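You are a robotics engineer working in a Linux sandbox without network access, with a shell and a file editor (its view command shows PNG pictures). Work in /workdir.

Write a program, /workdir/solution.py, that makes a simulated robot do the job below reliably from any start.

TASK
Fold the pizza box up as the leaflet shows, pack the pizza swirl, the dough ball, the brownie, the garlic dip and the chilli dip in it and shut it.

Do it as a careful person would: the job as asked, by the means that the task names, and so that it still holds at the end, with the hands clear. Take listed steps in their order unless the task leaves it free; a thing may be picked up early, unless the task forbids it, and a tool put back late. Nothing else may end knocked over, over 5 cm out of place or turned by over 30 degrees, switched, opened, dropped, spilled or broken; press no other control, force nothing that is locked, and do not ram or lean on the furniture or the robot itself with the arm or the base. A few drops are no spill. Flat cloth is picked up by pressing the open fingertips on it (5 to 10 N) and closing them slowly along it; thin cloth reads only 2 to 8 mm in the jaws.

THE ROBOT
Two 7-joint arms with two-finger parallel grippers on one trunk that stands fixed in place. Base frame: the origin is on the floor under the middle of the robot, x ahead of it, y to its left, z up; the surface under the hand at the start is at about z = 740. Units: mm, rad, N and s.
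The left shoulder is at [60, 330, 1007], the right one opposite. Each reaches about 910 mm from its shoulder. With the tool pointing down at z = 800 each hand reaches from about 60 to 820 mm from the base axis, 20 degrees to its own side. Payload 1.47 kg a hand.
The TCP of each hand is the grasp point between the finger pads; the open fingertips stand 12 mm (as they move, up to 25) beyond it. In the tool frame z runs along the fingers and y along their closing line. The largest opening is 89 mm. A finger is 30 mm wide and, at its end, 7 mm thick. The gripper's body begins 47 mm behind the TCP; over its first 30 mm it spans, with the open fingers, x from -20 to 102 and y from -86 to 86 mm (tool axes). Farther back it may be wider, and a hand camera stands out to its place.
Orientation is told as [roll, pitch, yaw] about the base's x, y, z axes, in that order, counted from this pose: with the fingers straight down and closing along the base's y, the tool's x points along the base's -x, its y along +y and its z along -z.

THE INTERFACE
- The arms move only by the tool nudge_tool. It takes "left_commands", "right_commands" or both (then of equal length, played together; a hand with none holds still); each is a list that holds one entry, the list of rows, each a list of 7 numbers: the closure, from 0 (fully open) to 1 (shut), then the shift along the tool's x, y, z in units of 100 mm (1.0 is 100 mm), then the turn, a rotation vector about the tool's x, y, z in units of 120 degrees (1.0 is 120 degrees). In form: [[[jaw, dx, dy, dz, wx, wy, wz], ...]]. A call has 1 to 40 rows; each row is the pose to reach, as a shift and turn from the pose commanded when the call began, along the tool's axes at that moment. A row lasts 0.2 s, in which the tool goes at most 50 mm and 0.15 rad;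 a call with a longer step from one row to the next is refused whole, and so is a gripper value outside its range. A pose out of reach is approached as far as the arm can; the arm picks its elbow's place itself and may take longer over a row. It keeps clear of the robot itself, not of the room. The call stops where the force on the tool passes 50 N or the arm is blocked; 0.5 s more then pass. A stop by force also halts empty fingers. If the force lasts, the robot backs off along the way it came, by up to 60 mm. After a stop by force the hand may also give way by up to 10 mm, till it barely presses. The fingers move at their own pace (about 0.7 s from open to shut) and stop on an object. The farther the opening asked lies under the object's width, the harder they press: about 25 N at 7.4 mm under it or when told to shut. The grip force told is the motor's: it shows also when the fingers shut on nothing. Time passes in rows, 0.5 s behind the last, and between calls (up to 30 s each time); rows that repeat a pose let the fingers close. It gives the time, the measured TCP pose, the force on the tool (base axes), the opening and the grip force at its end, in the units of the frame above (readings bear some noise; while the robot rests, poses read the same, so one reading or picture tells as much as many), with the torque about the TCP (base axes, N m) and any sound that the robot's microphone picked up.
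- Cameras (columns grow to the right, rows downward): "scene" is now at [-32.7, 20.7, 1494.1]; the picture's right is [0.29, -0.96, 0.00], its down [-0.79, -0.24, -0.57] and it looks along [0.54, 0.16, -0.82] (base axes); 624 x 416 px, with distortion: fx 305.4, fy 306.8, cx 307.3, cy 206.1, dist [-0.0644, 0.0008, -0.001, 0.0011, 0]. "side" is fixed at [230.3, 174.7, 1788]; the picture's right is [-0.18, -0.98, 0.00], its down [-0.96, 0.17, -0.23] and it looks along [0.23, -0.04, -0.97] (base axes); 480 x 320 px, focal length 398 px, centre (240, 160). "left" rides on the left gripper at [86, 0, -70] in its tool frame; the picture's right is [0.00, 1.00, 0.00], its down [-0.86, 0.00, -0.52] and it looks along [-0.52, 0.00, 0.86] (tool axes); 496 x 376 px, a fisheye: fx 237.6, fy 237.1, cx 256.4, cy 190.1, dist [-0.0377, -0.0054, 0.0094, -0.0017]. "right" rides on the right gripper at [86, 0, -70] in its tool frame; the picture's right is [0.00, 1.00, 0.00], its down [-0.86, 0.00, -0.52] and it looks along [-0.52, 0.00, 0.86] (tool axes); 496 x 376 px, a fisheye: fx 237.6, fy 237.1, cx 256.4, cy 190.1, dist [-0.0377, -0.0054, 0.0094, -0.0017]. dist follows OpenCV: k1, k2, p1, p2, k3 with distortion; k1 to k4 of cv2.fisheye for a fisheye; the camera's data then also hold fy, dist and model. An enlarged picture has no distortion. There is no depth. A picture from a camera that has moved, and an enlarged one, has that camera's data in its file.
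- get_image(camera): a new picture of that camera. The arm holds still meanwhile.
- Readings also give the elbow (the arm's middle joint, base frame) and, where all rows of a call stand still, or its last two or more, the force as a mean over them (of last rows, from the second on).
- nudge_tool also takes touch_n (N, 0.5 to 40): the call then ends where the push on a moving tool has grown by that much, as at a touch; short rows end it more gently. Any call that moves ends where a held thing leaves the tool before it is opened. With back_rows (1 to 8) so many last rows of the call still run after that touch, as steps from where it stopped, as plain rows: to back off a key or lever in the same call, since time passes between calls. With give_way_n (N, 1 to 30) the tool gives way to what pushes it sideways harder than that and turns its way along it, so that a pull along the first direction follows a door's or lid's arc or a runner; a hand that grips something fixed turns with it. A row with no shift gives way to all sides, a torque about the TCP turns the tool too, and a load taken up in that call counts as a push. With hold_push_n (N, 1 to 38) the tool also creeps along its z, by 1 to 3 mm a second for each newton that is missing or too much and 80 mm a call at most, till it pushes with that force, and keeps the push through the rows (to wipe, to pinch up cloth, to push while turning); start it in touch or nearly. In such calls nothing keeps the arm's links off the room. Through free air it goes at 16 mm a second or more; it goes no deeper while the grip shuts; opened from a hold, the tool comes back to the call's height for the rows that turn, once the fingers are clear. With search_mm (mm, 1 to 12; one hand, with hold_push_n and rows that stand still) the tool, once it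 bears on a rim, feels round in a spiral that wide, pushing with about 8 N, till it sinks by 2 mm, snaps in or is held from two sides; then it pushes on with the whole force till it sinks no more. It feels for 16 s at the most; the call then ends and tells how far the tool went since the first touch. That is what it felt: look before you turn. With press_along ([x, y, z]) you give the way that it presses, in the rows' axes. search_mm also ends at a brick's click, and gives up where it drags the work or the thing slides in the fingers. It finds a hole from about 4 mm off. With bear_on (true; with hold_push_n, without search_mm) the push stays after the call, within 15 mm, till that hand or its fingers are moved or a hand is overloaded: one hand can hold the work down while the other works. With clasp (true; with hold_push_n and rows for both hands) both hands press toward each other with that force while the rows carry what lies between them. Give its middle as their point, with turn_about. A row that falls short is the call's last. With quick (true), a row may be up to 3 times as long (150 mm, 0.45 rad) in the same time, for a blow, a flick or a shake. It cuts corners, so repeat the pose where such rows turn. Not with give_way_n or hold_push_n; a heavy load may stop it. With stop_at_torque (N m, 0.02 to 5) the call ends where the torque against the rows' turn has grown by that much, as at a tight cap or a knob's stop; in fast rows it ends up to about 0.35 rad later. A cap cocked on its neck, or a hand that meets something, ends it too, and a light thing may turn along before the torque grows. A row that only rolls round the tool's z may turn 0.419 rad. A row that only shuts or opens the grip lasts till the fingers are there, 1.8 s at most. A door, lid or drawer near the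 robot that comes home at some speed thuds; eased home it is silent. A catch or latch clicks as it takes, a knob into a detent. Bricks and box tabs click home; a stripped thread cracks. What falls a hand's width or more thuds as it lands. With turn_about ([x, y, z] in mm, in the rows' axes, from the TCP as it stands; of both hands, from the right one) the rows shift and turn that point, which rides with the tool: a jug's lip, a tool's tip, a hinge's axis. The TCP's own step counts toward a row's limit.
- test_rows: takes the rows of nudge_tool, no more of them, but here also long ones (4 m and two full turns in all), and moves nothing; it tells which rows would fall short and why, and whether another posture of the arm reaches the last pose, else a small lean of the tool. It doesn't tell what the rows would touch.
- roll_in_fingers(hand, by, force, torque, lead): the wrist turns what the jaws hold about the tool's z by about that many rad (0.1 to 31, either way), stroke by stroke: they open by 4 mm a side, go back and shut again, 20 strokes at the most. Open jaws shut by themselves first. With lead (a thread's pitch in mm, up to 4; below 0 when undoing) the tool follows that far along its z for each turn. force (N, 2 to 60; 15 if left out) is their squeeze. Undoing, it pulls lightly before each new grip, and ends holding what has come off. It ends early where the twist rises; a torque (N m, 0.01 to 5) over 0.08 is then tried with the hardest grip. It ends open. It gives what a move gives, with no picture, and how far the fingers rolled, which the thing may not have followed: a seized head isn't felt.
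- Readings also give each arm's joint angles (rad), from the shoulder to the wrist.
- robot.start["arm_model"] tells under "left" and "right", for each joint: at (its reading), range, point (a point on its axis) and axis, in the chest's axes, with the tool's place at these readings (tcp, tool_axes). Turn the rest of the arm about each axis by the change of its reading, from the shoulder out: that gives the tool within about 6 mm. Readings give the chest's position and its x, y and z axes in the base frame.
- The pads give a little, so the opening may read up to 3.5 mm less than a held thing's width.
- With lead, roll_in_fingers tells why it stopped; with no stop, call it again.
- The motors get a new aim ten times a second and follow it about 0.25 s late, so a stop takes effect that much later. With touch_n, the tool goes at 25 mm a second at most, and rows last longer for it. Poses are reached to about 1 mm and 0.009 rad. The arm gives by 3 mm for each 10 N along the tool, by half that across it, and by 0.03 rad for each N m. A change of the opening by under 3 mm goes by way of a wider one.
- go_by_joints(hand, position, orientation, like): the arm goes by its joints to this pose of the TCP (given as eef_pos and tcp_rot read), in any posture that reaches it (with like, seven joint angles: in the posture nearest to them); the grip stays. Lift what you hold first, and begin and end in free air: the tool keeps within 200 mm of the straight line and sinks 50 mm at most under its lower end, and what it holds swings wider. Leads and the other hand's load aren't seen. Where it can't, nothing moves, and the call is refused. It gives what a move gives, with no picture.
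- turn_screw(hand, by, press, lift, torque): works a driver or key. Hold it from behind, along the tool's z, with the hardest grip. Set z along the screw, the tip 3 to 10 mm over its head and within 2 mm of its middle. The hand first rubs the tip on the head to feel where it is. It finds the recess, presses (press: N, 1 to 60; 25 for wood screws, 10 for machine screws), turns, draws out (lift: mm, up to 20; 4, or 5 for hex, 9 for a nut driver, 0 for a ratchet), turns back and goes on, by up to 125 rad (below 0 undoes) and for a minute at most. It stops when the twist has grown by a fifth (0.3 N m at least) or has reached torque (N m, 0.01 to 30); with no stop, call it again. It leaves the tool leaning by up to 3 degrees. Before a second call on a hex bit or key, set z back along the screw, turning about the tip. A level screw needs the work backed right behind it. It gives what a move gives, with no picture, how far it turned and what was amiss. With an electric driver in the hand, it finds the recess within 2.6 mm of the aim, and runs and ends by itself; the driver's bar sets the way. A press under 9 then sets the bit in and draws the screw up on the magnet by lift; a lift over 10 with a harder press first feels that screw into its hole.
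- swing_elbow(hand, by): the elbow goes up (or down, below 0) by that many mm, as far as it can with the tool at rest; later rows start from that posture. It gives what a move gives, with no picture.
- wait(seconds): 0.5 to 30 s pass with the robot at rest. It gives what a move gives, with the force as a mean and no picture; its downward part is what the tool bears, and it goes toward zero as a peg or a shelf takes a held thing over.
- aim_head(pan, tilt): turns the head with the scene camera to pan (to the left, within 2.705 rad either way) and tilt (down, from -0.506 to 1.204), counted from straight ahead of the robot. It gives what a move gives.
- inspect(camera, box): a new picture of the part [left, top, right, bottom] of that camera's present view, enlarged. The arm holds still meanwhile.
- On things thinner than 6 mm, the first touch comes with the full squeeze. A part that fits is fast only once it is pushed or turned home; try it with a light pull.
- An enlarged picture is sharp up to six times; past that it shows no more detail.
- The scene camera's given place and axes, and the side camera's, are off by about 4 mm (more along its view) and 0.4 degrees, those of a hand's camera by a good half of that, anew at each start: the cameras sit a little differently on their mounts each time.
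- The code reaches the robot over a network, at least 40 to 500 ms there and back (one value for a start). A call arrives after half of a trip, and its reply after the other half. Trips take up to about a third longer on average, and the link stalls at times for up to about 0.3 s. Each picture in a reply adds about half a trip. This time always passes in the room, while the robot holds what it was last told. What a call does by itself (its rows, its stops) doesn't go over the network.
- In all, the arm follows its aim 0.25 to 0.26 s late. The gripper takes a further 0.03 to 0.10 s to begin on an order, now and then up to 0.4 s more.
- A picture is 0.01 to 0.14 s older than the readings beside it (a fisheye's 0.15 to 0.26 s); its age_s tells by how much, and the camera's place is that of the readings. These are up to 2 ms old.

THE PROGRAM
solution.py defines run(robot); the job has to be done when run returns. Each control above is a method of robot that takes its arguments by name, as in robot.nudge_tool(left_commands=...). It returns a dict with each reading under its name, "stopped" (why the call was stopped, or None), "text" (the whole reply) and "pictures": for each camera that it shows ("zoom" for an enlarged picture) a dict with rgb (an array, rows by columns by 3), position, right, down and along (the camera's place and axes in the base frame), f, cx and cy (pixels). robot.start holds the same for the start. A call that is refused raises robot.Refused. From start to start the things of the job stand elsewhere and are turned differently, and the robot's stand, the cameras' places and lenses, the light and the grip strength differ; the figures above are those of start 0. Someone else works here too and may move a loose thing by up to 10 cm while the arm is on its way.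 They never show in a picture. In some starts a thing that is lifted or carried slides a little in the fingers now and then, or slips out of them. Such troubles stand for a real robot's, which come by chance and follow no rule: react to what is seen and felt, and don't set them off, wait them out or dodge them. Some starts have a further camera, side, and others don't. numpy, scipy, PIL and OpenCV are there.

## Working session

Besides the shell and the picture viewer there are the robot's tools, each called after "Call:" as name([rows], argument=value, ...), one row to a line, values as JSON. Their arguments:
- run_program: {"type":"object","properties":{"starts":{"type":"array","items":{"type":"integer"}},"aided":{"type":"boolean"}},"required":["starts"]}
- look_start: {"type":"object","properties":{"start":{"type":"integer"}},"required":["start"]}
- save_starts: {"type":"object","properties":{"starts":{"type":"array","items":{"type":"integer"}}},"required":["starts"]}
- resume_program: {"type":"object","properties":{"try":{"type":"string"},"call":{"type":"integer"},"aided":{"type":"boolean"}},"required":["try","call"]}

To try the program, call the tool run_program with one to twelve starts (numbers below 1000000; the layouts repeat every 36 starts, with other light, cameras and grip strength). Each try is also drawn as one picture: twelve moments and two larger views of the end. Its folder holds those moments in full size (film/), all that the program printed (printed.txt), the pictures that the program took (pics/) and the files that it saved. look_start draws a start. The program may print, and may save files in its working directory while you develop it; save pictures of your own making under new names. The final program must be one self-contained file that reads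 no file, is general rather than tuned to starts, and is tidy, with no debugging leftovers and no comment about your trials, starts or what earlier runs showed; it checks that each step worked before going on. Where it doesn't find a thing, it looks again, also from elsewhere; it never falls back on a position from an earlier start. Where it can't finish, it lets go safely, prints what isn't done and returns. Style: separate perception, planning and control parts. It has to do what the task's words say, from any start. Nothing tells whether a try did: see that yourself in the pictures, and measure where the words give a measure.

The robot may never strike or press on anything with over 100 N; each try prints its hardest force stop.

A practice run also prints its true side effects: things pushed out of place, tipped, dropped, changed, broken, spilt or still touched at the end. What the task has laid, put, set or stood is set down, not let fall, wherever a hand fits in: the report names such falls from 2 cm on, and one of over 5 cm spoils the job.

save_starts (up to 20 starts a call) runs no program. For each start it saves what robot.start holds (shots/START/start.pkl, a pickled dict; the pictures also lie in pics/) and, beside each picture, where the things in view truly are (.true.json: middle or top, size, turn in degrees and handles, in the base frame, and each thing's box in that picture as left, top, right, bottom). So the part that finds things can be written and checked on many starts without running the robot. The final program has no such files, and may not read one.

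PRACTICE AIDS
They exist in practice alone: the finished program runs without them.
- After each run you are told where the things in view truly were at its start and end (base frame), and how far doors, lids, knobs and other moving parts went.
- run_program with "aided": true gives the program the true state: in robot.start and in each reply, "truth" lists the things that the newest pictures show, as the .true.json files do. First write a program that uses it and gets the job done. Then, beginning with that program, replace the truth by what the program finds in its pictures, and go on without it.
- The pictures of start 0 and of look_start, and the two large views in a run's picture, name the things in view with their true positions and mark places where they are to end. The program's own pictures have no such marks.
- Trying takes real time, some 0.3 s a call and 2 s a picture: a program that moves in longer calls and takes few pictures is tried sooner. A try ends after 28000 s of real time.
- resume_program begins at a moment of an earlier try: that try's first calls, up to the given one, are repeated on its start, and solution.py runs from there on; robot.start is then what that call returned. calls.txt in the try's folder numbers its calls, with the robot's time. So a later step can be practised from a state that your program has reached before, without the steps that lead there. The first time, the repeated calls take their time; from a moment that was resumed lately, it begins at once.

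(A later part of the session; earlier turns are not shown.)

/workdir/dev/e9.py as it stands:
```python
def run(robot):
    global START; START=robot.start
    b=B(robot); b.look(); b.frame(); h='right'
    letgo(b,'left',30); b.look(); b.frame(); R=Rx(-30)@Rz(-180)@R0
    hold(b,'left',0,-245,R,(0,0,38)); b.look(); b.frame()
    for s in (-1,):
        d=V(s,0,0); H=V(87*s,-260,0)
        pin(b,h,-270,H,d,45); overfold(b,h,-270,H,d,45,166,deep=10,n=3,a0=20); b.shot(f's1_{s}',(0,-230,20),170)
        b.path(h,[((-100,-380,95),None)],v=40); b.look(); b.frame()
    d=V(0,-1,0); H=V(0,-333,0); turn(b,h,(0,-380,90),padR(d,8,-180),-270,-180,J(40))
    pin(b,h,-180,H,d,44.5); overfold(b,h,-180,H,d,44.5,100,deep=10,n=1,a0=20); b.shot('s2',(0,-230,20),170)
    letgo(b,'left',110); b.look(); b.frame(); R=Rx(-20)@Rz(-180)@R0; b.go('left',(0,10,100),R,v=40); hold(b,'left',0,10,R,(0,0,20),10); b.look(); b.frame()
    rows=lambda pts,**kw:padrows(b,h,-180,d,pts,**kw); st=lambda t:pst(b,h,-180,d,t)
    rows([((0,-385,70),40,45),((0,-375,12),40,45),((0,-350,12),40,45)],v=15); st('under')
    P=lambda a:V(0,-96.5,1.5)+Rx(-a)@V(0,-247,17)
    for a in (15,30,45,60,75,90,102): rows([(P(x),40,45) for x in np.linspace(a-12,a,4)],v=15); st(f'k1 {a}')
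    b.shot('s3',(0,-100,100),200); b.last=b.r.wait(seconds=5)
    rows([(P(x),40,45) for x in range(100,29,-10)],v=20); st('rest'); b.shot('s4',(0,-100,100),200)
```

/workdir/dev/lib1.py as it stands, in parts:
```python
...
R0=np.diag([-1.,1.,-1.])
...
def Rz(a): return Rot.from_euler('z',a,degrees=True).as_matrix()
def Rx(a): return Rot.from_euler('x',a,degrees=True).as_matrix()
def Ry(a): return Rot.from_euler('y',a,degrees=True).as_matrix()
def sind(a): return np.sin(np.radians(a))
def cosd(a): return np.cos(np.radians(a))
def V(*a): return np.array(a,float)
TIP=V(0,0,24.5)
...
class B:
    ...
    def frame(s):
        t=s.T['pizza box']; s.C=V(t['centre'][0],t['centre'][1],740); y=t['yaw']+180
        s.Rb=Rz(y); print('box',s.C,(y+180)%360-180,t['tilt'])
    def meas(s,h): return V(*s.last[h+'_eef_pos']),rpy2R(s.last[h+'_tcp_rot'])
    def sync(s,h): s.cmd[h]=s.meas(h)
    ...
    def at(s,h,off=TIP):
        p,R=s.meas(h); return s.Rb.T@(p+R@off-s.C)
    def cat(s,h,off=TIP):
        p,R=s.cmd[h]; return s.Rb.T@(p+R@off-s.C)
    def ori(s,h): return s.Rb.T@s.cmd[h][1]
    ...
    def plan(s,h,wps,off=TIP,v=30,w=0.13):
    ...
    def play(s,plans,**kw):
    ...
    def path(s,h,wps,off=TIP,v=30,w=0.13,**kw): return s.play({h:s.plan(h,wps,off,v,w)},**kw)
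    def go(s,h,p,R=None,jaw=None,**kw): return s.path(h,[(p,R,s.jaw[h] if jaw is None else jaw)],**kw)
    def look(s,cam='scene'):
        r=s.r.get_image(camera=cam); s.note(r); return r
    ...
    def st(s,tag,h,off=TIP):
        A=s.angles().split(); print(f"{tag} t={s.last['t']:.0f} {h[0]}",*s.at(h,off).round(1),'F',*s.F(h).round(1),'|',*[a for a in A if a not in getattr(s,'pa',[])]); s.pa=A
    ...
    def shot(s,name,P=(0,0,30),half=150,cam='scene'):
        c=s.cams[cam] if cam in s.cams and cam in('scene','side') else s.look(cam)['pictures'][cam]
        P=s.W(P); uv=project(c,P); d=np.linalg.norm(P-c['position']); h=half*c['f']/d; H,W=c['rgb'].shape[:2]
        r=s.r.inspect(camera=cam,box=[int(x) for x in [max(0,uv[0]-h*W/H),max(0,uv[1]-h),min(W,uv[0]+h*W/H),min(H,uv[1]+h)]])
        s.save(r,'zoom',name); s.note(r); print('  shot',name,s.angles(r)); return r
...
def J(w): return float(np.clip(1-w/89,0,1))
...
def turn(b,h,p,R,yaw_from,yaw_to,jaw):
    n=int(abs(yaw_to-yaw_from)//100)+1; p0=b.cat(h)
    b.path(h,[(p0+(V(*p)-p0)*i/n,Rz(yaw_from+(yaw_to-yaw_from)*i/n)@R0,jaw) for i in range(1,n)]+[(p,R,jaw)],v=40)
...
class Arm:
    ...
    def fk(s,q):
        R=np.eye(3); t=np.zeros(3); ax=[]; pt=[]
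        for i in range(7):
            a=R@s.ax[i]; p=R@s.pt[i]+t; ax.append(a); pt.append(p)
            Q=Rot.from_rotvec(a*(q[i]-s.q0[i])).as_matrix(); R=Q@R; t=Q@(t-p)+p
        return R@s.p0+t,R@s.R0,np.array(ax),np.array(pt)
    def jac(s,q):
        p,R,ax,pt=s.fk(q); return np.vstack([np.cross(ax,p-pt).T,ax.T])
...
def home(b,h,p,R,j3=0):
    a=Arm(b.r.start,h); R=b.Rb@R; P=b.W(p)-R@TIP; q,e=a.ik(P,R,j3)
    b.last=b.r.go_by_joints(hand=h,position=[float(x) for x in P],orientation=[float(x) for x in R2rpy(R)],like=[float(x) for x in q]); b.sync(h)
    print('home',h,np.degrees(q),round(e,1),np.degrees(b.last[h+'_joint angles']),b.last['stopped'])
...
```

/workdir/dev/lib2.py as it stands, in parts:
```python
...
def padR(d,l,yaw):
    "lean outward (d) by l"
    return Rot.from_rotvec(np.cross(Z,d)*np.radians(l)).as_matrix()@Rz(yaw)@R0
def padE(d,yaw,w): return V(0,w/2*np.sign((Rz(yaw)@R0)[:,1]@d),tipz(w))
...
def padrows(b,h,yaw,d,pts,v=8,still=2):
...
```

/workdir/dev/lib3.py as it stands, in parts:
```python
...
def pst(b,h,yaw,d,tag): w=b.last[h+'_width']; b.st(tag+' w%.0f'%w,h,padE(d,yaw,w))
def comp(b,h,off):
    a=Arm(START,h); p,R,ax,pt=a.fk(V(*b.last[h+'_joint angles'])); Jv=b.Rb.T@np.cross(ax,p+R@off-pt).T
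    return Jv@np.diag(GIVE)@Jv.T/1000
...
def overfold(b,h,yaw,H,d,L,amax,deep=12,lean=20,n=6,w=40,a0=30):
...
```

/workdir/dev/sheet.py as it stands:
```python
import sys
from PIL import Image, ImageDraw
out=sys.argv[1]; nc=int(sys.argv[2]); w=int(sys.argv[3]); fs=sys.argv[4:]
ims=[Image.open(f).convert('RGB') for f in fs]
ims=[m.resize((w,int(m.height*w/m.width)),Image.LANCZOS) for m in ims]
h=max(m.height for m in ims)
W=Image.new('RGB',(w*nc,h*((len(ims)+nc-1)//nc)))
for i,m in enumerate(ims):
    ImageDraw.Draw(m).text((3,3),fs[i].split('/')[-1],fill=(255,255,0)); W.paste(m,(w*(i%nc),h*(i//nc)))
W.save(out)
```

```bash
cd /workdir && cat dev/fitk.py; ls runs/*/log.pkl; python dev/fitk.py 2>&1 | tail -20
```

```text
import sys; sys.path.insert(0,'dev')
from lib1 import *
import glob
from scipy.optimize import nnls
A=[];y=[];info=[]
for f in sorted(glob.glob('runs/*/log.pkl')):
    am,ch,L=pickle.load(open(f,'rb'))
    if am is None: am=pickle.load(open('shots/%s/start.pkl'%f.split('start')[1].split('/')[0],'rb'))['arm_model']
    for h,(pc,Rc),(pm,Rm),q,fm,fc,tq in L:
        F=V(*(fm or fc)); 
        if np.linalg.norm(F)<4: continue
        a=Arm({'arm_model':am,'chest position':ch},h); Jm=a.jac(V(*q)); Jm[:3]/=1000
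        tau=Jm.T@np.r_[F,tq]; A.append(Jm[:3]*tau*1000); y.append(pm-pc); info.append((f,h,F))
A=np.array(A);y=np.array(y); print(len(y))
c,_=nnls(A.reshape(-1,7),y.ravel()); np.set_printoptions(precision=4); print(c); np.set_printoptions(precision=1)
for a,b,i in list(zip(A,y,info))[::max(1,len(y)//14)]: print(i[1],i[2],b,a@c)
print((y-A@c).std(0))
runs/028_start2/log.pkl
runs/029_start2/log.pkl
runs/030_start2/log.pkl
runs/031_start2/log.pkl
runs/032_start2/log.pkl
runs/033_start2/log.pkl
runs/034_start2/log.pkl
runs/035_start2/log.pkl
runs/036_start2/log.pkl
runs/037_start2/log.pkl
runs/038_start2/log.pkl
runs/039_start2/log.pkl
runs/040_start2/log.pkl
runs/041_start2/log.pkl
178
[ 0.001   0.002   0.0013  0.      0.0073  0.0056 33.8015]
left [-1.6  7.4  4.5] [0.8 4.5 1.6] [1.3 3.9 1.4]
left [13.7  1.2 10.9] [11.7  1.2 10.7] [10.6  2.2  8.6]
right [ 2.3  3.  10.4] [3.3 4.3 9.2] [3.6 4.9 9.4]
left [7.7 0.8 3.8] [4.8 1.8 4.3] [5.4 1.6 4.6]
right [-10.9   0.   -2.1] [-7.9 -0.2 -2.7] [-6.9  1.1 -3.1]
right [-13.1  -8.1  16.1] [-3.4  0.8  9.7] [-1.6  3.3  6.1]
left [ 0.2  9.  -0.3] [0.2 4.6 1. ] [1.1 3.9 0.4]
left [0.6 2.2 4.7] [1.8 0.8 2.8] [1.9 1.3 1.6]
left [1.6 7.2 0.8] [0.9 3.7 1.1] [1.9 3.4 1.1]
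left [-1.4 -0.5  5.7] [ 0.4 -1.3  3.2] [ 0.8 -0.5  1.7]
right [-4.2 -5.6 21.8] [ 1.   3.2 17.1] [ 2.1  6.1 16. ]
left [-1.7 -3.7 -1.5] [-2.8  1.1 -5.9] [-1.9 -2.2 -1. ]
right [ 7.1 -1.7 -1.1] [ 3.3 -1.9  0.1] [ 4.  -2.8  1.4]
right [-3.  -0.1  3.4] [-1.6  0.4 -0.1] [-0.2  0.3  0.2]
right [-9.4 -0.8 -0.5] [-5.1 -1.5 -2.7] [-2.4 -1.7 -1.8]
[1.5 1.4 1.7]
```

```bash
cd /workdir && cat > dev/e11.py <<'EOF'
def run(robot):
    global START; START=robot.start
    b=B(robot); b.look(); b.frame(); D=[]
    home(b,'right',(-100,-400,250),Rz(-180)@R0); home(b,'left',(0,250,250),Rz(-180)@R0)
    def rec(h): D.append((h,k,b.cmd[h],b.meas(h),b.last[h+'_joint angles'],b.last.get(h+'_mean force'),b.last[h+'_wrist_torque']))
    k=0
    for h,ps in (('left',[(0,100,0,0,-180),(100,0,0,15,-90),(-100,50,0,-15,-180),(0,-230,-30,0,-180),(0,0,-20,0,-180)]),('right',[(0,0,15,0,-180),(100,-250,0,10,-270),(-100,-250,0,-10,-270),(0,-350,10,0,-180),(110,0,0,10,-270)])):
        for x,y,rx,ry,yaw in ps:
            k+=1; R=Rx(rx)@Ry(ry)@Rz(yaw)@R0
            b.path(h,[((x,y,80),R,1),((x,y,14),R,1)],v=40); b.path(h,[(None,None)]*4); rec(h)
            b.go(h,(x,y,-3),touch_n=3,v=2); p=b.cat(h); C=comp(b,h,TIP)
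            for F in [(0,0,10),(0,0,24),(6,0,24),(0,6,24),(-6,0,24),(0,-6,24),(0,0,24),(0,0,10)]:
                b.path(h,[(p-C@V(*F),None)]*5,v=6); rec(h)
            b.path(h,[(p+Z*3,None),(p+Z*12,None)],v=6); b.path(h,[(None,None)]*4); rec(h); b.go(h,(x,y,80),v=40)
        if h=='left':
            b.go(h,(0,0,12),v=40); b.go(h,(0,0,-3),touch_n=3,v=2); u=-comp(b,h,TIP)@Z; u/=np.linalg.norm(u)
            r=b.play({h:[(*b.cmd[h],1)]*10},hold_push_n=30,bear_on=True,press_along=[float(x) for x in b.ori(h).T@u]); print(u*10,r['text'])
            for i in range(3): b.last=b.r.wait(seconds=1); b.st('wait',h)
            b.sync(h); b.path(h,[(None,None)]*3); b.st('still',h); b.path(h,[(b.cat(h)-u*10,None)]*3); b.st('back10',h); b.path(h,[(b.cat(h)-u*10,None)]*3); b.st('back20',h); b.path(h,[(b.cat(h)-u*10,None)]*3); b.st('back30',h)
            b.sync(h); b.go(h,(0,250,200),v=40)
    pickle.dump((START['arm_model'],START['chest position'],D),open('cal.pkl','wb'))
EOF
cat dev/lib1.py dev/lib2.py dev/lib3.py dev/lib4.py dev/e11.py > solution.py
```

```text
(no output)
```

Call:
run_program(starts=[2], aided=true)

```text
start 2: the program ran to its end; ended at 266 s after 155 calls; force stops 0; side effects: none; picture: runs/042_start2/film.png
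truly, at the start (base frame, mm): pizza box middle [477.0, 122.0, 741.0], turned -178.0 degrees; pizza swirl middle [456.0, 439.0, 761.0], turned 77.0 degrees; pizza box inside top [477.0, 121.0, 743.0], turned -178.0 degrees; dough ball middle [549.0, 418.0, 764.0], turned 117.0 degrees; brownie middle [642.0, 397.0, 760.0], turned 85.0 degrees; garlic dip middle [519.0, 504.0, 762.0], turned -103.0 degrees; chilli dip middle [613.0, 483.0, 762.0], turned -83.0 degrees; pizza box back wall middle [481.0, -1.0, 741.0], turned to -0.0 degrees (shut 90.0, open 0.0); pizza box right back ear middle [363.0, -4.0, 741.0], turned to 0.0 degrees (shut 90.0, open 0.0); pizza box lid middle [484.0, -119.0, 741.0], turned to 0.0 degrees (shut 90.0, open 0.0); pizza box left back ear middle [599.0, 3.0, 741.0], turned to 0.0 degrees (shut 90.0, open 0.0); pizza box right side middle [359.0, 119.0, 741.0], turned to 0.0 degrees (shut 90.0, open 0.0); pizza box right lid wing middle [377.0, -126.0, 741.0], turned to 0.0 degrees (shut 90.0, open 0.0); pizza box left side middle [595.0, 126.0, 741.0], turned to 0.0 degrees (shut 90.0, open 0.0); pizza box left lid wing middle [592.0, -119.0, 741.0], turned to 0.0 degrees (shut 90.0, open 0.0); white serving board middle [558.0, 457.0, 745.0], turned -103.0 degrees
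truly, at the end (base frame, mm): pizza box middle [461.0, 123.0, 741.0], turned -178.0 degrees; pizza swirl middle [456.0, 439.0, 761.0], turned 77.0 degrees; pizza box inside top [461.0, 121.0, 743.0], turned -178.0 degrees; dough ball middle [549.0, 418.0, 764.0], turned 117.0 degrees; brownie middle [642.0, 397.0, 760.0], turned 85.0 degrees; garlic dip middle [519.0, 504.0, 762.0], turned -103.0 degrees; chilli dip middle [613.0, 483.0, 762.0], turned -83.0 degrees; pizza box left side middle [579.0, 127.0, 742.0], turned to 0.0 degrees (shut 90.0, open 0.0); pizza box left back ear middle [583.0, 5.0, 742.0], turned to 0.2 degrees (shut 90.0, open 0.0); pizza box left front ear middle [575.0, 249.0, 742.0], turned to 0.1 degrees (shut 90.0, open 0.0); pizza box back wall middle [465.0, 0.0, 741.0], turned to -0.0 degrees (shut 90.0, open 0.0); pizza box front wall middle [457.0, 246.0, 741.0], turned to -0.0 degrees (shut 90.0, open 0.0); pizza box wall top middle [456.0, 276.0, 742.0], turned to 0.0 degrees (shut 90.0, open 0.0); pizza box inner wall middle [455.0, 306.0, 742.0], turned to -0.0 degrees (shut 90.0, open 0.0); pizza box left lid wing middle [577.0, -118.0, 742.0], turned to 0.0 degrees (shut 90.0, open 0.0); white serving board middle [558.0, 457.0, 745.0], turned -103.0 degrees
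truly, parts that move: pizza box back wall turns from 90 (shut) to 0 (open) degrees: -0 at the start, -0.2 to 0.1 on the way, -0 at the end; pizza box right back ear turns from 90 (shut) to 0 (open) degrees: 0 at the start, 0 to 0.2 on the way, 0.1 at the end; pizza box lid turns from 90 (shut) to 0 (open) degrees: 0 at the start, 0 to 0 on the way, 0 at the end; pizza box left back ear turns from 90 (shut) to 0 (open) degrees: 0 at the start, 0 to 0.2 on the way, 0.2 at the end; pizza box right side turns from 90 (shut) to 0 (open) degrees: 0 at the start, 0 to 0.1 on the way, 0.1 at the end; pizza box right lid wing turns from 90 (shut) to 0 (open) degrees: 0 at the start, 0 to 0.1 on the way, 0 at the end; pizza box left side turns from 90 (shut) to 0 (open) degrees: 0 at the start, 0 to 0.1 on the way, 0 at the end; pizza box left lid wing turns from 90 (shut) to 0 (open) degrees: 0 at the start, -0.1 to 0.1 on the way, 0 at the end
box [477. 122. 740.] 2.0 0
home right [  8.4 -28.    0.  135.5  -0.   72.5   6.4] 0.0 [  7.8 -28.    0.5 135.4   0.3  72.6   6.3] None
home left [ -5.9 -12.8   0.  122.6  -0.   70.2  -3.9] 0.0 [ -7.5 -12.8   1.6 122.6   0.3  70.3  -3.9] None
[-6.4  2.6 -7.2] t: 129.7
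left_eef_pos: [471.9, 133.5, 766.0]
left_tcp_rot: [0.374, 0.037, -3.103]
left_contact_force: [9.7, -6.4, 31.6]
left_mean force: [7.28, -4.5, 22.9]
left_still pressing with: 30
left_wrist_torque: [-0.37, 0.13, 0.14]
left_width: 0.0
left_finger_force: 22.6
left_joint angles: [0.166, 0.29, 0.222, 2.398, 0.782, 0.379, -0.316]
left_elbow: [186.6, 295.9, 1271.0]
right_eef_pos: [390.8, -281.4, 1014.8]
right_tcp_rot: [-0.002, -0.002, -3.108]
right_contact_force: [-0.9, 0.2, -1.0]
right_mean force: [0.06, 0.0, -0.16]
right_wrist_torque: [0.03, 0.01, -0.02]
right_width: 88.8
right_finger_force: 0.0
right_joint angles: [0.136, -0.487, 0.009, 2.363, 0.005, 1.267, 0.108]
right_elbow: [-30.8, -339.4, 1290.6]
left joints allow a turn about the tool's z of: [4.189, -3.491]
chest position: [-0.3, -0.4, 1007.0]
chest axes: [[1.0, 0.0, 0.0003], [0.0, 1.0, 0.0003], [-0.0003, -0.0003, 1.0]]
head pan, tilt: [0.499, 0.937]
wait t=131 l -3.9 2.8 3.2 F 9.1 -6.6 31.3 | @464,128,741 y3 t0
wait t=133 l -4.0 2.9 3.2 F 9.4 -6.2 31.5 |
wait t=134 l -4.1 3.0 3.2 F 8.8 -6.1 31.4 |
still t=136 l -4.2 3.0 3.2 F 8.7 -5.9 31.6 |
back10 t=137 l -4.2 3.1 3.1 F 4.1 -3.1 21.0 |
back20 t=138 l -4.2 3.0 3.1 F -2.0 1.6 14.5 |
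  !! off by left 25.4 []
back30 t=139 l 0.7 0.5 3.9 F -1.0 0.2 3.1 | @468,127,741 y2
  !! off by right 68.7 ['right hand out of reach, approached as far as the arm can: row 13 (row 13: the arm is stretched; short by 16.0 mm and 0.07 rad)']
  !! off by right 46.3 ['right hand out of reach, approached as far as the arm can: row 17 (row 17: the arm is stretched; short by 3.0 mm and 0.0 rad)']
  !! off by right 39.7 ['right hand out of reach, approached as far as the arm can: row 1 (row 1: the arm is stretched; short by 35.0 mm and 0.0 rad)']
  !! off by right 33.6 ['right hand out of reach, approached as far as the arm can: row 1 (row 1: the arm is stretched; short by 33.0 mm and 0.0 rad)']
```

```bash
cd /workdir && cat > dev/fitk2.py <<'EOF'
import sys; sys.path.insert(0,'dev')
from lib1 import *
from scipy.optimize import nnls
am,ch,D=pickle.load(open('runs/042_start2/cal.pkl','rb'))
A=[];y=[];I=[]
for h,k,(pc,Rc),(pm,Rm),q,F,tq in D:
    a=Arm({'arm_model':am,'chest position':ch},h); Jm=a.jac(V(*q)); Jm[:3]/=1000
    e=np.r_[pm-pc,Rot.from_matrix(Rm@Rc.T).as_rotvec()*200]
    tau=Jm.T@np.r_[F,tq]; M=Jm*tau; M[:3]*=1000; M[3:]*=200
    A.append(M); y.append(e); I.append((h,k,V(*F),V(*tq)))
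A=np.array(A);y=np.array(y); ok=np.array([i[1] not in(10,) for i in I])
c,_=nnls(A[ok].reshape(-1,7),y[ok].ravel()); np.set_printoptions(precision=5); print(c); np.set_printoptions(precision=1)
for a,b,i in zip(A,y,I):
    if i[1] in(1,4,7): print(i[0][0],i[1],i[2],b,b-a@c)
for k in range(1,11):
    m=np.array([i[1]==k for i in I]); print(k,(y-A@c)[m].std(0))
EOF
python dev/fitk2.py
```

```text
[0.00103 0.00186 0.00163 0.00073 0.00285 0.00123 0.03629]
l 1 [0.  0.1 0. ] [-0.1  0.8  0.1  0.  -0.4  0.3] [-0.1  0.7  0.1  0.  -0.4  0.5]
l 1 [2.  0.2 5.8] [ 3.  -0.1  3.8 -0.3 -1.4  0.3] [ 0.4 -0.   0.9 -0.2  0.2  0.3]
l 1 [ 5.2 -0.5 12.8] [ 7.4 -1.1  9.1 -0.9 -3.4  0.3] [ 1.4 -0.4  2.4 -0.4  0.4  0. ]
l 1 [ 5.5  0.9 18.7] [ 9.3 -0.7 11.7 -0.9 -3.4  0.7] [ 1.3 -0.5  2.7 -0.3  1.7  0.1]
l 1 [ 2.6  4.9 13.9] [ 5.5  2.3  8.7  0.1 -2.4  1.1] [-0.1  0.4  2.8  0.2  0.9  0.6]
l 1 [-2.3 -2.  13.3] [ 2.  -1.8  6.8 -0.7 -1.4  0.3] [-1.1  0.1  2.2 -0.4  0.9  0.4]
l 1 [ 1.4 -5.3 16. ] [ 5.4 -4.9  9.8 -1.7 -2.9 -0.5] [ 0.3 -1.4  2.9 -1.   0.9  0.1]
l 1 [ 1.5 -0.8 15.1] [ 5.4 -1.2  9.2 -0.9 -2.4  0.1] [ 0.3 -0.   2.9 -0.5  1.   0.3]
l 1 [-3.7  0.6  9.2] [-0.  -0.1  3.8  0.  -0.4 -0.1] [-1.4  0.3  1.5  0.1  0.7  0.3]
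l 1 [-0.1 -0.1 -0.1] [ 0.1  0.5 -0.1 -0.4 -0.4  0.3] [ 0.2  0.5 -0.  -0.4 -0.5  0.4]
l 4 [-0.2 -0.1  0.1] [-0.8  1.2  0.9 -0.3 -0.4 -0.1] [-0.6  1.4  0.9 -0.2 -0.5 -0.1]
l 4 [ 0.9 -2.2  8.1] [ 1.9 -2.4  6.2 -2.4 -2.1 -0.1] [-0.1  0.8 -0.5 -1.   0.1  0.3]
l 4 [ 4.3 -5.6 18.2] [ 6.3 -6.4 15.5 -5.1 -4.8  0.3] [ 0.3  0.2 -0.2 -2.   0.5  0.7]
l 4 [ 7.8 -1.8 21.4] [11.2 -3.2 17.4 -4.7 -5.8  1.3] [ 0.3  0.5 -0.5 -1.6  0.9  0.2]
l 4 [ 4.9 -0.2 17.5] [ 7.5 -1.3 13.3 -3.3 -4.3  1.3] [-0.9  1.5 -0.6 -0.9  0.8  0.4]
l 4 [-2.9 -5.9 18.7] [-0.3 -8.1 13.2 -4.8 -2.2 -1.1] [-0.9  1.5 -0.6 -1.5  1.1  0.2]
l 4 [-0.6 -8.  22.4] [ 3.2 -9.8 17.4 -6.2 -3.8 -1.1] [ 0.9  1.2 -0.2 -2.2  0.9  0.4]
l 4 [ 1.3 -3.3 20.6] [ 5.4 -5.4 15.3 -4.7 -4.  -0.3] [ 0.2  1.7 -0.4 -1.6  1.1  0.3]
l 4 [-1.1  0.4  9.5] [ 0.7 -0.7  6.2 -1.8 -1.9 -0.1] [-1.2  2.  -0.1 -0.5  0.1  0.1]
l 4 [ 0.  -0.   0.1] [-0.7  0.3 -0.7 -0.5 -0.4 -0.1] [-0.7  0.4 -0.8 -0.5 -0.3  0.1]
r 7 [0.1 0.  0.2] [-0.8  0.2  0.7  0.4 -0.7  0.3] [-0.9  0.3  0.5  0.4 -0.6  0.5]
r 7 [2.8 0.7 7.7] [ 2.9  1.3  5.7  0.9 -1.7  0.3] [-0.8  0.2 -0.7 -0.1  0.9  0.6]
r 7 [ 5.8  1.6 17.3] [ 8.4  3.3 14.1  1.2 -4.9  0.2] [ 0.2  0.9 -0.  -1.1  0.7  0.3]
r 7 [ 7.4  0.9 20.4] [11.1  2.3 16.2  1.2 -6.3  0. ] [ 1.   0.4 -0.5 -1.3  0.4  0.6]
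r 7 [ 3.  7. 19.] [ 5.6  8.8 14.8  2.6 -4.   1. ] [-0.8  0.6 -0.2 -0.9  1.4 -0.1]
r 7 [ 0.1  1.9 17.2] [ 3.7  3.7 11.3  1.5 -2.9  1. ] [-1.8 -0.2 -0.7 -0.7  1.4  0.9]
r 7 [ 3.9 -6.  18.4] [ 7.9 -2.8 13.  -0.3 -4.3 -0.3] [-1.5  0.9 -0.1 -1.2  1.   0.8]
r 7 [ 3.5  1.2 18.3] [ 6.6  3.  13.8  1.1 -4.1  0. ] [-1.   0.3  0.  -1.1  1.2  0.4]
r 7 [-1.1 -0.1 10.1] [ 1.1  1.   5.4  0.4 -1.1  0.3] [-1.9 -0.4 -1.  -0.6  1.1  0.5]
r 7 [ 0.1 -0.2  0.2] [-0.9  0.4 -0.3 -0.   0.1  0.3] [-1.1  0.6 -0.4  0.   0.2  0.2]
1 [0.8 0.6 1.1 0.3 0.6 0.2]
2 [0.7 0.5 0.3 0.3 0.6 0.2]
3 [0.8 0.6 0.7 0.4 0.5 0.3]
4 [0.6 0.6 0.4 0.6 0.6 0.2]
5 [1.  0.3 0.9 0.4 0.6 0.2]
6 [0.6 0.5 0.4 0.4 0.8 0.2]
7 [0.8 0.4 0.4 0.6 0.6 0.3]
8 [1.1 0.8 0.9 0.4 0.4 0.2]
9 [1.  0.5 0.9 0.4 0.4 0.3]
10 [0.4 0.4 0.3 0.  0.1 0.2]
```

```bash
cd /workdir && cat > dev/fitk2.py <<'EOF'
import sys; sys.path.insert(0,'dev')
from lib1 import *
from scipy.optimize import nnls
am,ch,D=pickle.load(open('runs/042_start2/cal.pkl','rb'))
A=[];y=[];I=[];prev=None
for h,k,(pc,Rc),(pm,Rm),q,F,tq in D:
    a=Arm({'arm_model':am,'chest position':ch},h); Jm=a.jac(V(*q)); Jm[:3]/=1000; F=V(*F); tq=V(*tq)
    e=np.r_[pm-pc,Rot.from_matrix(Rm@Rc.T).as_rotvec()*200]
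    tau=Jm.T@np.r_[F,tq]; M=Jm*tau; M[:3]*=1000; M[3:]*=200
    z=Rm[:,2]; X=np.c_[np.r_[z*(z@F),0,0,0],np.r_[F-z*(z@F),0,0,0],np.r_[0,0,0,tq*200]]
    A.append(np.c_[M,X]); y.append(e); I.append((h,k,F,tq,tau))
A=np.array(A);y=np.array(y); ok=np.array([i[1] not in(10,) for i in I])
for name,sl in(('joints',slice(0,7)),('all',slice(0,10)),('cart',slice(7,10))):
  for rows in (slice(0,6),slice(0,3)):
    AA=A[ok][:,rows,sl]; yy=y[ok][:,rows]; c,_=nnls(AA.reshape(-1,AA.shape[2]),yy.ravel()); np.set_printoptions(precision=5); print(name,c,np.sqrt(((yy-AA@c)**2).mean(0)).round(2))
np.set_printoptions(precision=2)
for i,e in zip(I,y):
    if i[1]==1: print(i[2],i[3],i[4])
EOF
python dev/fitk2.py
```

```text
joints [0.00103 0.00186 0.00163 0.00073 0.00285 0.00123 0.03629] [1.03 0.74 1.23 0.75 0.83 0.39]
joints [ 0.00106  0.00201  0.00153  0.00047  0.00367  0.00287 30.43888] [1.04 0.63 1.19]
all [0.00082 0.00118 0.00135 0.00083 0.00116 0.00199 0.      0.21319 0.16892 0.0298 ] [0.7  0.5  0.76 0.35 0.49 0.32]
all [0.00074 0.00123 0.00122 0.00066 0.00284 0.0026  0.      0.2155  0.20991 0.     ] [0.67 0.49 0.77]
cart [0.62965 0.97679 0.04344] [2.64 1.41 2.3  1.46 3.01 0.73]
cart [0.62965 0.97679 0.     ] [2.64 1.41 2.3 ]
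[0.03 0.14 0.01] [-0.03 -0.01 -0.02] [-0.04 -0.02 -0.04 -0.02 -0.01 -0.02 -0.02]
[1.99 0.24 5.78] [ 0.01  0.04 -0.01] [-0.3  -2.84 -0.19 -2.7  -0.05 -0.85 -0.01]
[ 5.21 -0.54 12.77] [-0.03  0.04  0.02] [-0.36 -6.53 -0.06 -6.56 -0.01 -2.25  0.02]
[ 5.55  0.9  18.72] [-0.02  0.11  0.03] [-0.99 -8.95 -0.64 -8.31 -0.06 -2.62  0.03]
[ 2.62  4.88 13.95] [ 0.08  0.07 -0.07] [-2.21 -6.26 -2.16 -4.94 -0.33 -1.21 -0.07]
[-2.27 -1.96 13.32] [-0.06  0.13  0.06] [ 0.99 -4.86  1.37 -3.03  0.22 -0.56  0.06]
[ 1.36 -5.26 16.  ] [-0.15  0.16  0.05] [ 1.96 -6.84  2.56 -6.04  0.33 -1.91  0.05]
[ 1.52 -0.8  15.05] [-0.02  0.16 -0.01] [ 0.17 -6.43  0.53 -5.29  0.04 -1.46 -0.01]
[-3.72  0.64  9.22] [ 0.02  0.11 -0.03] [ 0.17 -2.8   0.32 -0.75  0.01  0.33 -0.03]
[-0.07 -0.11 -0.15] [0.   0.01 0.  ] [0.05 0.09 0.05 0.08 0.01 0.03 0.  ]
```

```bash
cd /workdir && cat > dev/lib4.py <<'EOF'
GIVE=V(.0008,.0012,.0013,.0008,.0015,.002,.001)
def comp(b,h,off):
    a=Arm(START,h); p,R,ax,pt=a.fk(V(*b.last[h+'_joint angles'])); Jv=b.Rb.T@np.cross(ax,p+R@off-pt).T
    return Jv@np.diag(GIVE)@Jv.T/1000+.2*np.eye(3)
def Fn(b,h): return b.Rb.T@V(*b.last[h+'_contact_force'])
def hold(b,h,x,y,R,F,n=14):
    b.go(h,(x,y,12),R,1,v=40)
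    b.go(h,(x,y,-3),touch_n=3,v=2)
    F=V(*F); u=-comp(b,h,TIP)@F; u/=np.linalg.norm(u)
    r=b.play({h:[(*b.cmd[h],1)]*n},hold_push_n=float(min(38,-u@F)),bear_on=True,press_along=[float(x) for x in b.ori(h).T@u]); b.st(f'hold {Fn(b,h)}',h)
def letgo(b,h,z=90):
    u=comp(b,h,TIP)@Fn(b,h)
    b.sync(h); p=b.at(h); b.path(h,[(p+u,None),(p+u+Z*8,None)],v=6); b.st('let',h); b.sync(h); p=b.at(h); b.go(h,(p[0],p[1],z),v=40)
def pin(b,h,yaw,H,d,L,P=13,amax=48,l=6,w=40,top=85):
    H=V(*H); d=V(*d); R=padR(d,l,yaw); E=padE(d,yaw,w); z0=7*sind(l)
    b.path(h,[(H+d*(L+10)+Z*top,R,J(w)),(H+d*(L+8)+Z*8,R,J(w))],E,v=30)
    C=comp(b,h,E); b.path(h,[(H+d*(L+6)+Z*z0-C@(3*Z),R)]*3,E,v=3); b.st('down',h,E)
    u=-C@d; u[2]=min(u[2],0); u/=np.linalg.norm(u)
    def push(pl,u,F):
        return b.play({h:pl},hold_push_n=float(F),press_along=[float(x) for x in b.ori(h).T@u])
    r=push([(*b.cmd[h],J(w))]*12,u,-u@(P*d+6*Z)); b.st(f'edge {Fn(b,h)}',h,E)
    U=lambda a:d*cosd(a)+Z*sind(a); T=lambda a:-d*sind(a)+Z*cosd(a); p0=b.at(h,E); H=p0-d*L; a0=0
    for a in (8,20,34,amax):
        m=b.at(h,E); rel=m-H; a0=np.degrees(np.arctan2(rel[2],rel@d)); am=(a+a0)/2; C=comp(b,h,E)
        e=C@(Fn(b,h)-(P*U(a)-min(250,14*a)/L*T(a)))
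        pl=b.plan(h,[(m+L*(U(a0+(a-a0)*s)-U(a0))+e*s,R) for s in (.25,.5,.75,1)],E); pl+=[pl[-1]]*2
        r=push(pl,-U(am),P); f=Fn(b,h); b.st(f'a{a} P{f@U(a):.1f} T{-f@T(a):.1f}',h,E)
        assert f@U(a)>4,'lost'
    m=b.at(h,E); C=comp(b,h,E); back=C@Fn(b,h); rel=m-H; a0=np.degrees(np.arctan2(rel[2],rel@d))
    b.path(h,[(m+L*(U(a0-20*s)-U(a0))+back*s,R) for s in (.25,.5,.75,1)]+[(m+L*(U(a0-20)-U(a0))+back+d*15,R)],E); b.sync(h); b.st('free',h,E)
EOF
sed -i 's/H=V(0,-333,0); turn(b,h,(0,-380,90)/H=V(35,-333,0); turn(b,h,(35,-380,90)/; s/rows(\[((0,-385,70),40,45),((0,-375,12),40,45),((0,-350,12),40,45)\]/rows([((35,-385,70),40,45),((35,-375,12),40,45),((35,-350,12),40,45)]/; s/P=lambda a:V(0,-96.5,1.5)/P=lambda a:V(35,-96.5,1.5)/' dev/e9.py
cat dev/lib1.py dev/lib2.py dev/lib3.py dev/lib4.py dev/e9.py > solution.py
```

```text
(no output)
```

Call:
resume_program(try="039_start2", call=163, aided=true)

```text
start 2: the program crashed; ended at 394 s after 30 calls; force stops 0; side effects: pizza box lid is still touched; picture: runs/043_start2/film.png
truly, at the start (base frame, mm): pizza box middle [477.0, 122.0, 741.0], turned -178.0 degrees; pizza swirl middle [456.0, 439.0, 761.0], turned 77.0 degrees; pizza box inside top [477.0, 121.0, 743.0], turned -178.0 degrees; dough ball middle [549.0, 418.0, 764.0], turned 117.0 degrees; brownie middle [642.0, 397.0, 760.0], turned 85.0 degrees; garlic dip middle [519.0, 504.0, 762.0], turned -103.0 degrees; chilli dip middle [613.0, 483.0, 762.0], turned -83.0 degrees; pizza box back wall middle [481.0, -1.0, 741.0], turned to -0.0 degrees (shut 90.0, open 0.0); pizza box right back ear middle [363.0, -4.0, 741.0], turned to 0.0 degrees (shut 90.0, open 0.0); pizza box lid middle [484.0, -119.0, 741.0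], turned to 0.0 degrees (shut 90.0, open 0.0); pizza box left back ear middle [599.0, 3.0, 741.0], turned to 0.0 degrees (shut 90.0, open 0.0); pizza box right side middle [359.0, 119.0, 741.0], turned to 0.0 degrees (shut 90.0, open 0.0); pizza box right lid wing middle [377.0, -126.0, 741.0], turned to 0.0 degrees (shut 90.0, open 0.0); pizza box left side middle [595.0, 126.0, 741.0], turned to 0.0 degrees (shut 90.0, open 0.0); pizza box left lid wing middle [592.0, -119.0, 741.0], turned to 0.0 degrees (shut 90.0, open 0.0); white serving board middle [558.0, 457.0, 745.0], turned -103.0 degrees
truly, at the end (base frame, mm): pizza box middle [454.0, 115.0, 742.0], turned -179.0 degrees; pizza swirl middle [462.0, 441.0, 761.0], turned 75.0 degrees; pizza box inside top [454.0, 114.0, 743.0], turned -179.0 degrees; dough ball middle [549.0, 418.0, 764.0], turned 117.0 degrees; brownie middle [642.0, 397.0, 760.0], turned 85.0 degrees; garlic dip middle [519.0, 504.0, 762.0], turned -103.0 degrees; chilli dip middle [613.0, 483.0, 762.0], turned -83.0 degrees; pizza box lid middle [459.0, -126.0, 741.0], turned to 0.1 degrees (shut 90.0, open 0.0); pizza box lid flap middle [461.0, -239.0, 741.0], turned to 0.2 degrees (shut 90.0, open 0.0); pizza box right lid wing middle [375.0, -131.0, 762.0], turned to 97.5 degrees (shut 90.0, open 0.0); pizza box left lid wing middle [544.0, -128.0, 762.0], turned to 95.0 degrees (shut 90.0, open 0.0); pizza box back wall middle [456.0, -8.0, 741.0], turned to -0.1 degrees (shut 90.0, open 0.0); pizza box right back ear middle [393.0, 19.0, 769.0], turned to 85.6 degrees (shut 90.0, open 0.0); pizza box left back ear middle [518.0, 23.0, 769.0], turned to 89.7 degrees (shut 90.0, open 0.0); red-striped towel middle [590.0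, -320.0, 759.0]; yellow cloth middle [420.0, -349.0, 759.0]
truly, parts that move: pizza box back wall turns from 90 (shut) to 0 (open) degrees: -0 at the start, -0.1 to -0 on the way, -0.1 at the end; pizza box right back ear turns from 90 (shut) to 0 (open) degrees: 0 at the start, 0 to 85.6 on the way, 85.6 at the end; pizza box lid turns from 90 (shut) to 0 (open) degrees: 0 at the start, 0 to 0.1 on the way, 0.1 at the end; pizza box left back ear turns from 90 (shut) to 0 (open) degrees: 0 at the start, 0 to 89.8 on the way, 89.7 at the end; pizza box right side turns from 90 (shut) to 0 (open) degrees: 0 at the start, 0 to 0 on the way, 0 at the end; pizza box right lid wing turns from 90 (shut) to 0 (open) degrees: 0 at the start, 0 to 166.2 on the way, 97.5 at the end; pizza box left side turns from 90 (shut) to 0 (open) degrees: 0 at the start, 0 to 88.9 on the way, 88.9 at the end; pizza box left lid wing turns from 90 (shut) to 0 (open) degrees: 0 at the start, 0 to 95.1 on the way, 95 at the end
box [454. 115. 740.] 1.0 0
  !! off by left 19.9 []
let t=342 l 0.9 -214.1 10.3 F -0.8 0.4 0.2 | Lbe=90 Ls=89 Lw=95 Rbe=86 @454,115,742 y1 t0
box [454. 115. 740.] 1.0 0
hold [ 0.1 -2.4 36.6] t=349 l -0.3 -245.7 3.2 F -0.1 -1.8 29.2 |
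box [454. 115. 740.] 1.0 0
down t=352 r -138.1 -260.8 0.9 F -0.1 1.0 1.7 |
edge [-11.8  -3.5   6.6] t=355 r -129.8 -259.6 0.7 F -9.2 -2.3 6.0 |
a8 P12.8 T1.9 t=357 r -129.1 -259.7 6.1 F -13.1 1.7 -0.8 | Rw=8
a20 P12.4 T3.9 t=359 r -126.2 -259.6 16.7 F -14.0 -1.6 -0.2 | Rw=21
a34 P13.6 T5.4 t=360 r -121.2 -259.7 25.5 F -13.5 -2.4 2.8 | Rw=34
a48 P13.2 T5.1 t=362 r -113.5 -259.4 34.5 F -12.1 -0.8 6.6 | Rw=49
free t=364 r -137.1 -259.9 21.4 F 0.2 0.1 0.6 | Rw=22
over w40 t=373 r -53.4 -259.6 11.7 F -1.9 1.1 4.3 | Rw=166
over w40 t=374 r -53.4 -259.6 11.6 F -1.9 1.2 4.1 |
over w40 t=376 r -53.4 -259.6 11.6 F -1.8 1.4 4.0 |
rest w40 t=381 r -121.2 -259.6 88.8 F -0.0 0.1 0.2 | Rw=98
  shot s1_-1 Lbe=90 Lw=95 Rbe=86 Rw=98 @454,115,742 y1 t0
box [454. 115. 740.] 1.0 0
down t=389 r 36.7 -384.1 2.6 F -0.2 -1.8 8.1 |
edge [ 0.2 -5.4  8.1] t=392 r 36.5 -359.5 3.1 F 0.1 -5.0 9.2 |
a8 P0.2 T0.5 t=394 r 35.2 -328.2 7.7 F 0.2 0.1 -0.0 |
Traceback (most recent call last):
  File "solution.py", line 286, in run
    pin(b,h,-180,H,d,44.5); overfold(b,h,-180,H,d,44.5,100,deep=10,n=1,a0=20); b.shot('s2',(0,-230,20),170)
    ~~~^^^^^^^^^^^^^^^^^^^
  File "solution.py", line 273, in pin
    assert f@U(a)>4,'lost'
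           ^^^^^^^^
AssertionError: lost
```

```bash
cd /workdir; tail -8 runs/043_start2/calls.txt; python dev/sheet.py /tmp/a.png 2 700 runs/043_start2/s1_-1.png runs/043_start2/film/$(ls runs/043_start2/film | tail -1); python - <<'EOF'
import json,glob
seen={}
for s in range(36):
    T={}
    for f in glob.glob(f'/workdir/shots/{s}/pics/*.true.json'):
        d=json.load(open(f)); d=d if isinstance(d,list) else d.get('things',d)
        for t in d: T[t['name']]=t
    for n in T: seen[n]=seen.get(n,0)+1
    print(s,[(n[:6],T[n].get('centre') or T[n].get('top'),T[n].get('size')) for n in T if 'cloth' in n or 'towel' in n], T['pizza box']['centre'][:2],T['pizza box']['yaw'])
print(seen)
EOF
```

```text
186 381.1 s inspect
187 382.7 s nudge_tool
188 382.7 s get_image
189 385.9 s nudge_tool
190 387.4 s nudge_tool
191 388.9 s nudge_tool
192 392.0 s nudge_tool
193 393.8 s nudge_tool
0 [] [399.0, 62.0] 172.0
1 [] [437.0, 176.0] 177.0
2 [] [477.0, 122.0] -178.0
3 [] [368.0, 184.0] -176.0
4 [] [465.0, 97.0] 147.0
5 [] [372.0, 111.0] -160.0
6 [] [328.0, 257.0] 179.0
7 [] [382.0, 185.0] -177.0
8 [] [447.0, 235.0] -162.0
9 [] [453.0, 91.0] 157.0
10 [] [452.0, 175.0] -154.0
11 [] [464.0, 122.0] 165.0
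12 [] [509.0, 207.0] 144.0
13 [] [413.0, 51.0] 167.0
14 [] [464.0, 190.0] 154.0
15 [] [418.0, 288.0] -168.0
16 [] [450.0, 133.0] -165.0
17 [] [371.0, 189.0] -165.0
18 [] [477.0, 170.0] -172.0
19 [] [617.0, 192.0] 179.0
20 [] [459.0, 193.0] 171.0
21 [] [412.0, 179.0] -158.0
22 [] [535.0, 128.0] -176.0
23 [] [427.0, 260.0] 170.0
24 [] [484.0, 167.0] 177.0
25 [] [652.0, 48.0] 146.0
26 [] [418.0, 114.0] -169.0
27 [] [468.0, 181.0] -155.0
28 [] [416.0, 133.0] 163.0
29 [] [472.0, 131.0] 148.0
30 [] [369.0, 121.0] -162.0
31 [] [374.0, 210.0] 179.0
32 [] [482.0, 163.0] 177.0
33 [] [511.0, 159.0] 170.0
34 [] [552.0, 252.0] 155.0
35 [] [468.0, 215.0] 163.0
{'pizza box': 36, 'pizza swirl': 36, 'pizza box inside': 36, 'dough ball': 36, 'brownie': 36, 'garlic dip': 36, 'chilli dip': 36, 'pizza box left side': 23, 'pizza box front wall': 11, 'pizza box left front ear': 9, 'pizza box wall top': 15, 'pizza box back wall': 35, 'pizza box left back ear': 31, 'pizza box inner wall': 17, 'pizza box right side': 23, 'pizza box right front ear': 16, 'pizza box lid': 30, 'pizza box left lid wing': 24, 'pizza box right back ear': 29, 'pizza box right lid wing': 24, 'white serving board': 24, 'pizza box lid flap': 12, 'pizza box leaflet': 1}
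```

View /tmp/a.png

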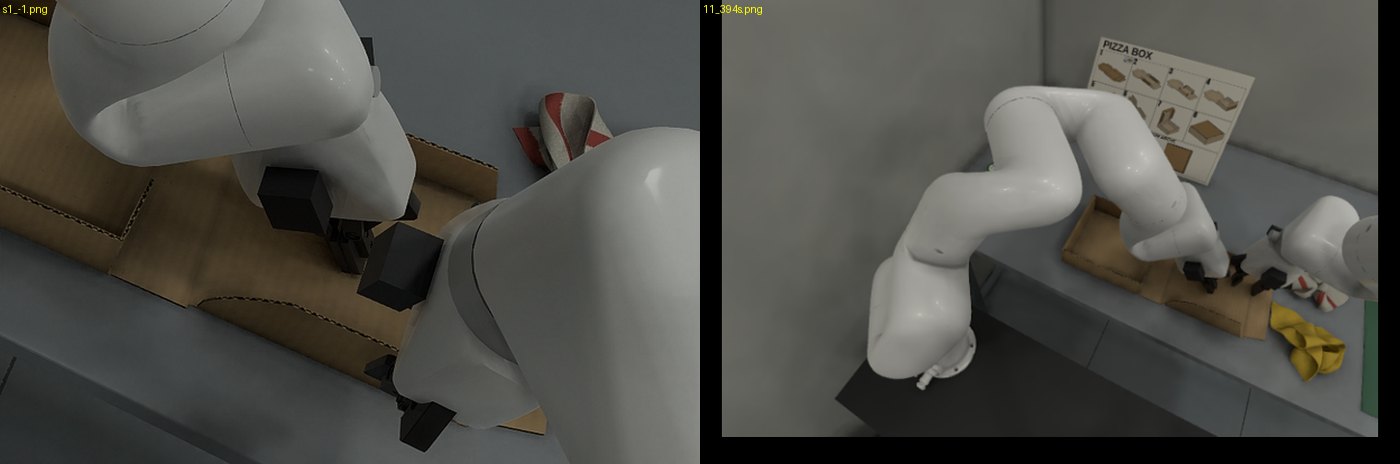

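```bash
cd /workdir && cat > dev/e9.py <<'EOF'
def run(robot):
    global START; START=robot.start
    b=B(robot); b.look(); b.frame(); h='right'
    letgo(b,'left',20); R=Rx(-30)@Rz(-180)@R0
    b.go('left',(0,-245,-3),touch_n=3,v=2); p=b.cat('left')-comp(b,'left',TIP)@V(0,-3,7)
    b.path('left',[(p,None),(p,None),(p+V(0,55,0),None),(p+V(0,55,0),None)],v=8); b.st('drag','left'); b.go('left',(0,-190,20)); b.look(); b.frame()
    hold(b,'left',0,-245,R,(0,0,36)); b.look(); b.frame()
    d=V(0,-1,0); H=V(0,-333,0); turn(b,h,(0,-380,90),padR(d,8,-180),-270,-180,J(40))
    pin(b,h,-180,H,d,44.5); overfold(b,h,-180,H,d,44.5,100,deep=10,n=1,a0=20); b.shot('s2',(0,-230,20),170)
    letgo(b,'left',110); b.look(); b.frame(); R=Rx(-20)@Rz(-180)@R0; b.go('left',(0,10,100),R,v=40); hold(b,'left',0,10,R,(0,0,20),10); b.look(); b.frame()
    rows=lambda pts,**kw:padrows(b,h,-180,d,pts,**kw); st=lambda t:pst(b,h,-180,d,t)
    rows([((0,-375,70),40,25),((0,-368,14),40,25),((0,-350,14),40,25)],v=15); st('under')
    P=lambda a:V(0,-96.5,1.5)+Rx(-a)@V(0,-247,17)
    for a in (15,30,45,60,75,90,102): rows([(P(x),40,min(45,25+x)) for x in np.linspace(a-12,a,4)],v=15); st(f'k1 {a}')
    b.shot('s3',(0,-100,100),200); b.last=b.r.wait(seconds=5)
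    rows([(P(x),40,45) for x in range(100,29,-10)],v=20); st('rest'); b.shot('s4',(0,-100,100),200)
EOF
cat dev/lib1.py dev/lib2.py dev/lib3.py dev/lib4.py dev/e9.py > solution.py
```

```text
(no output)
```

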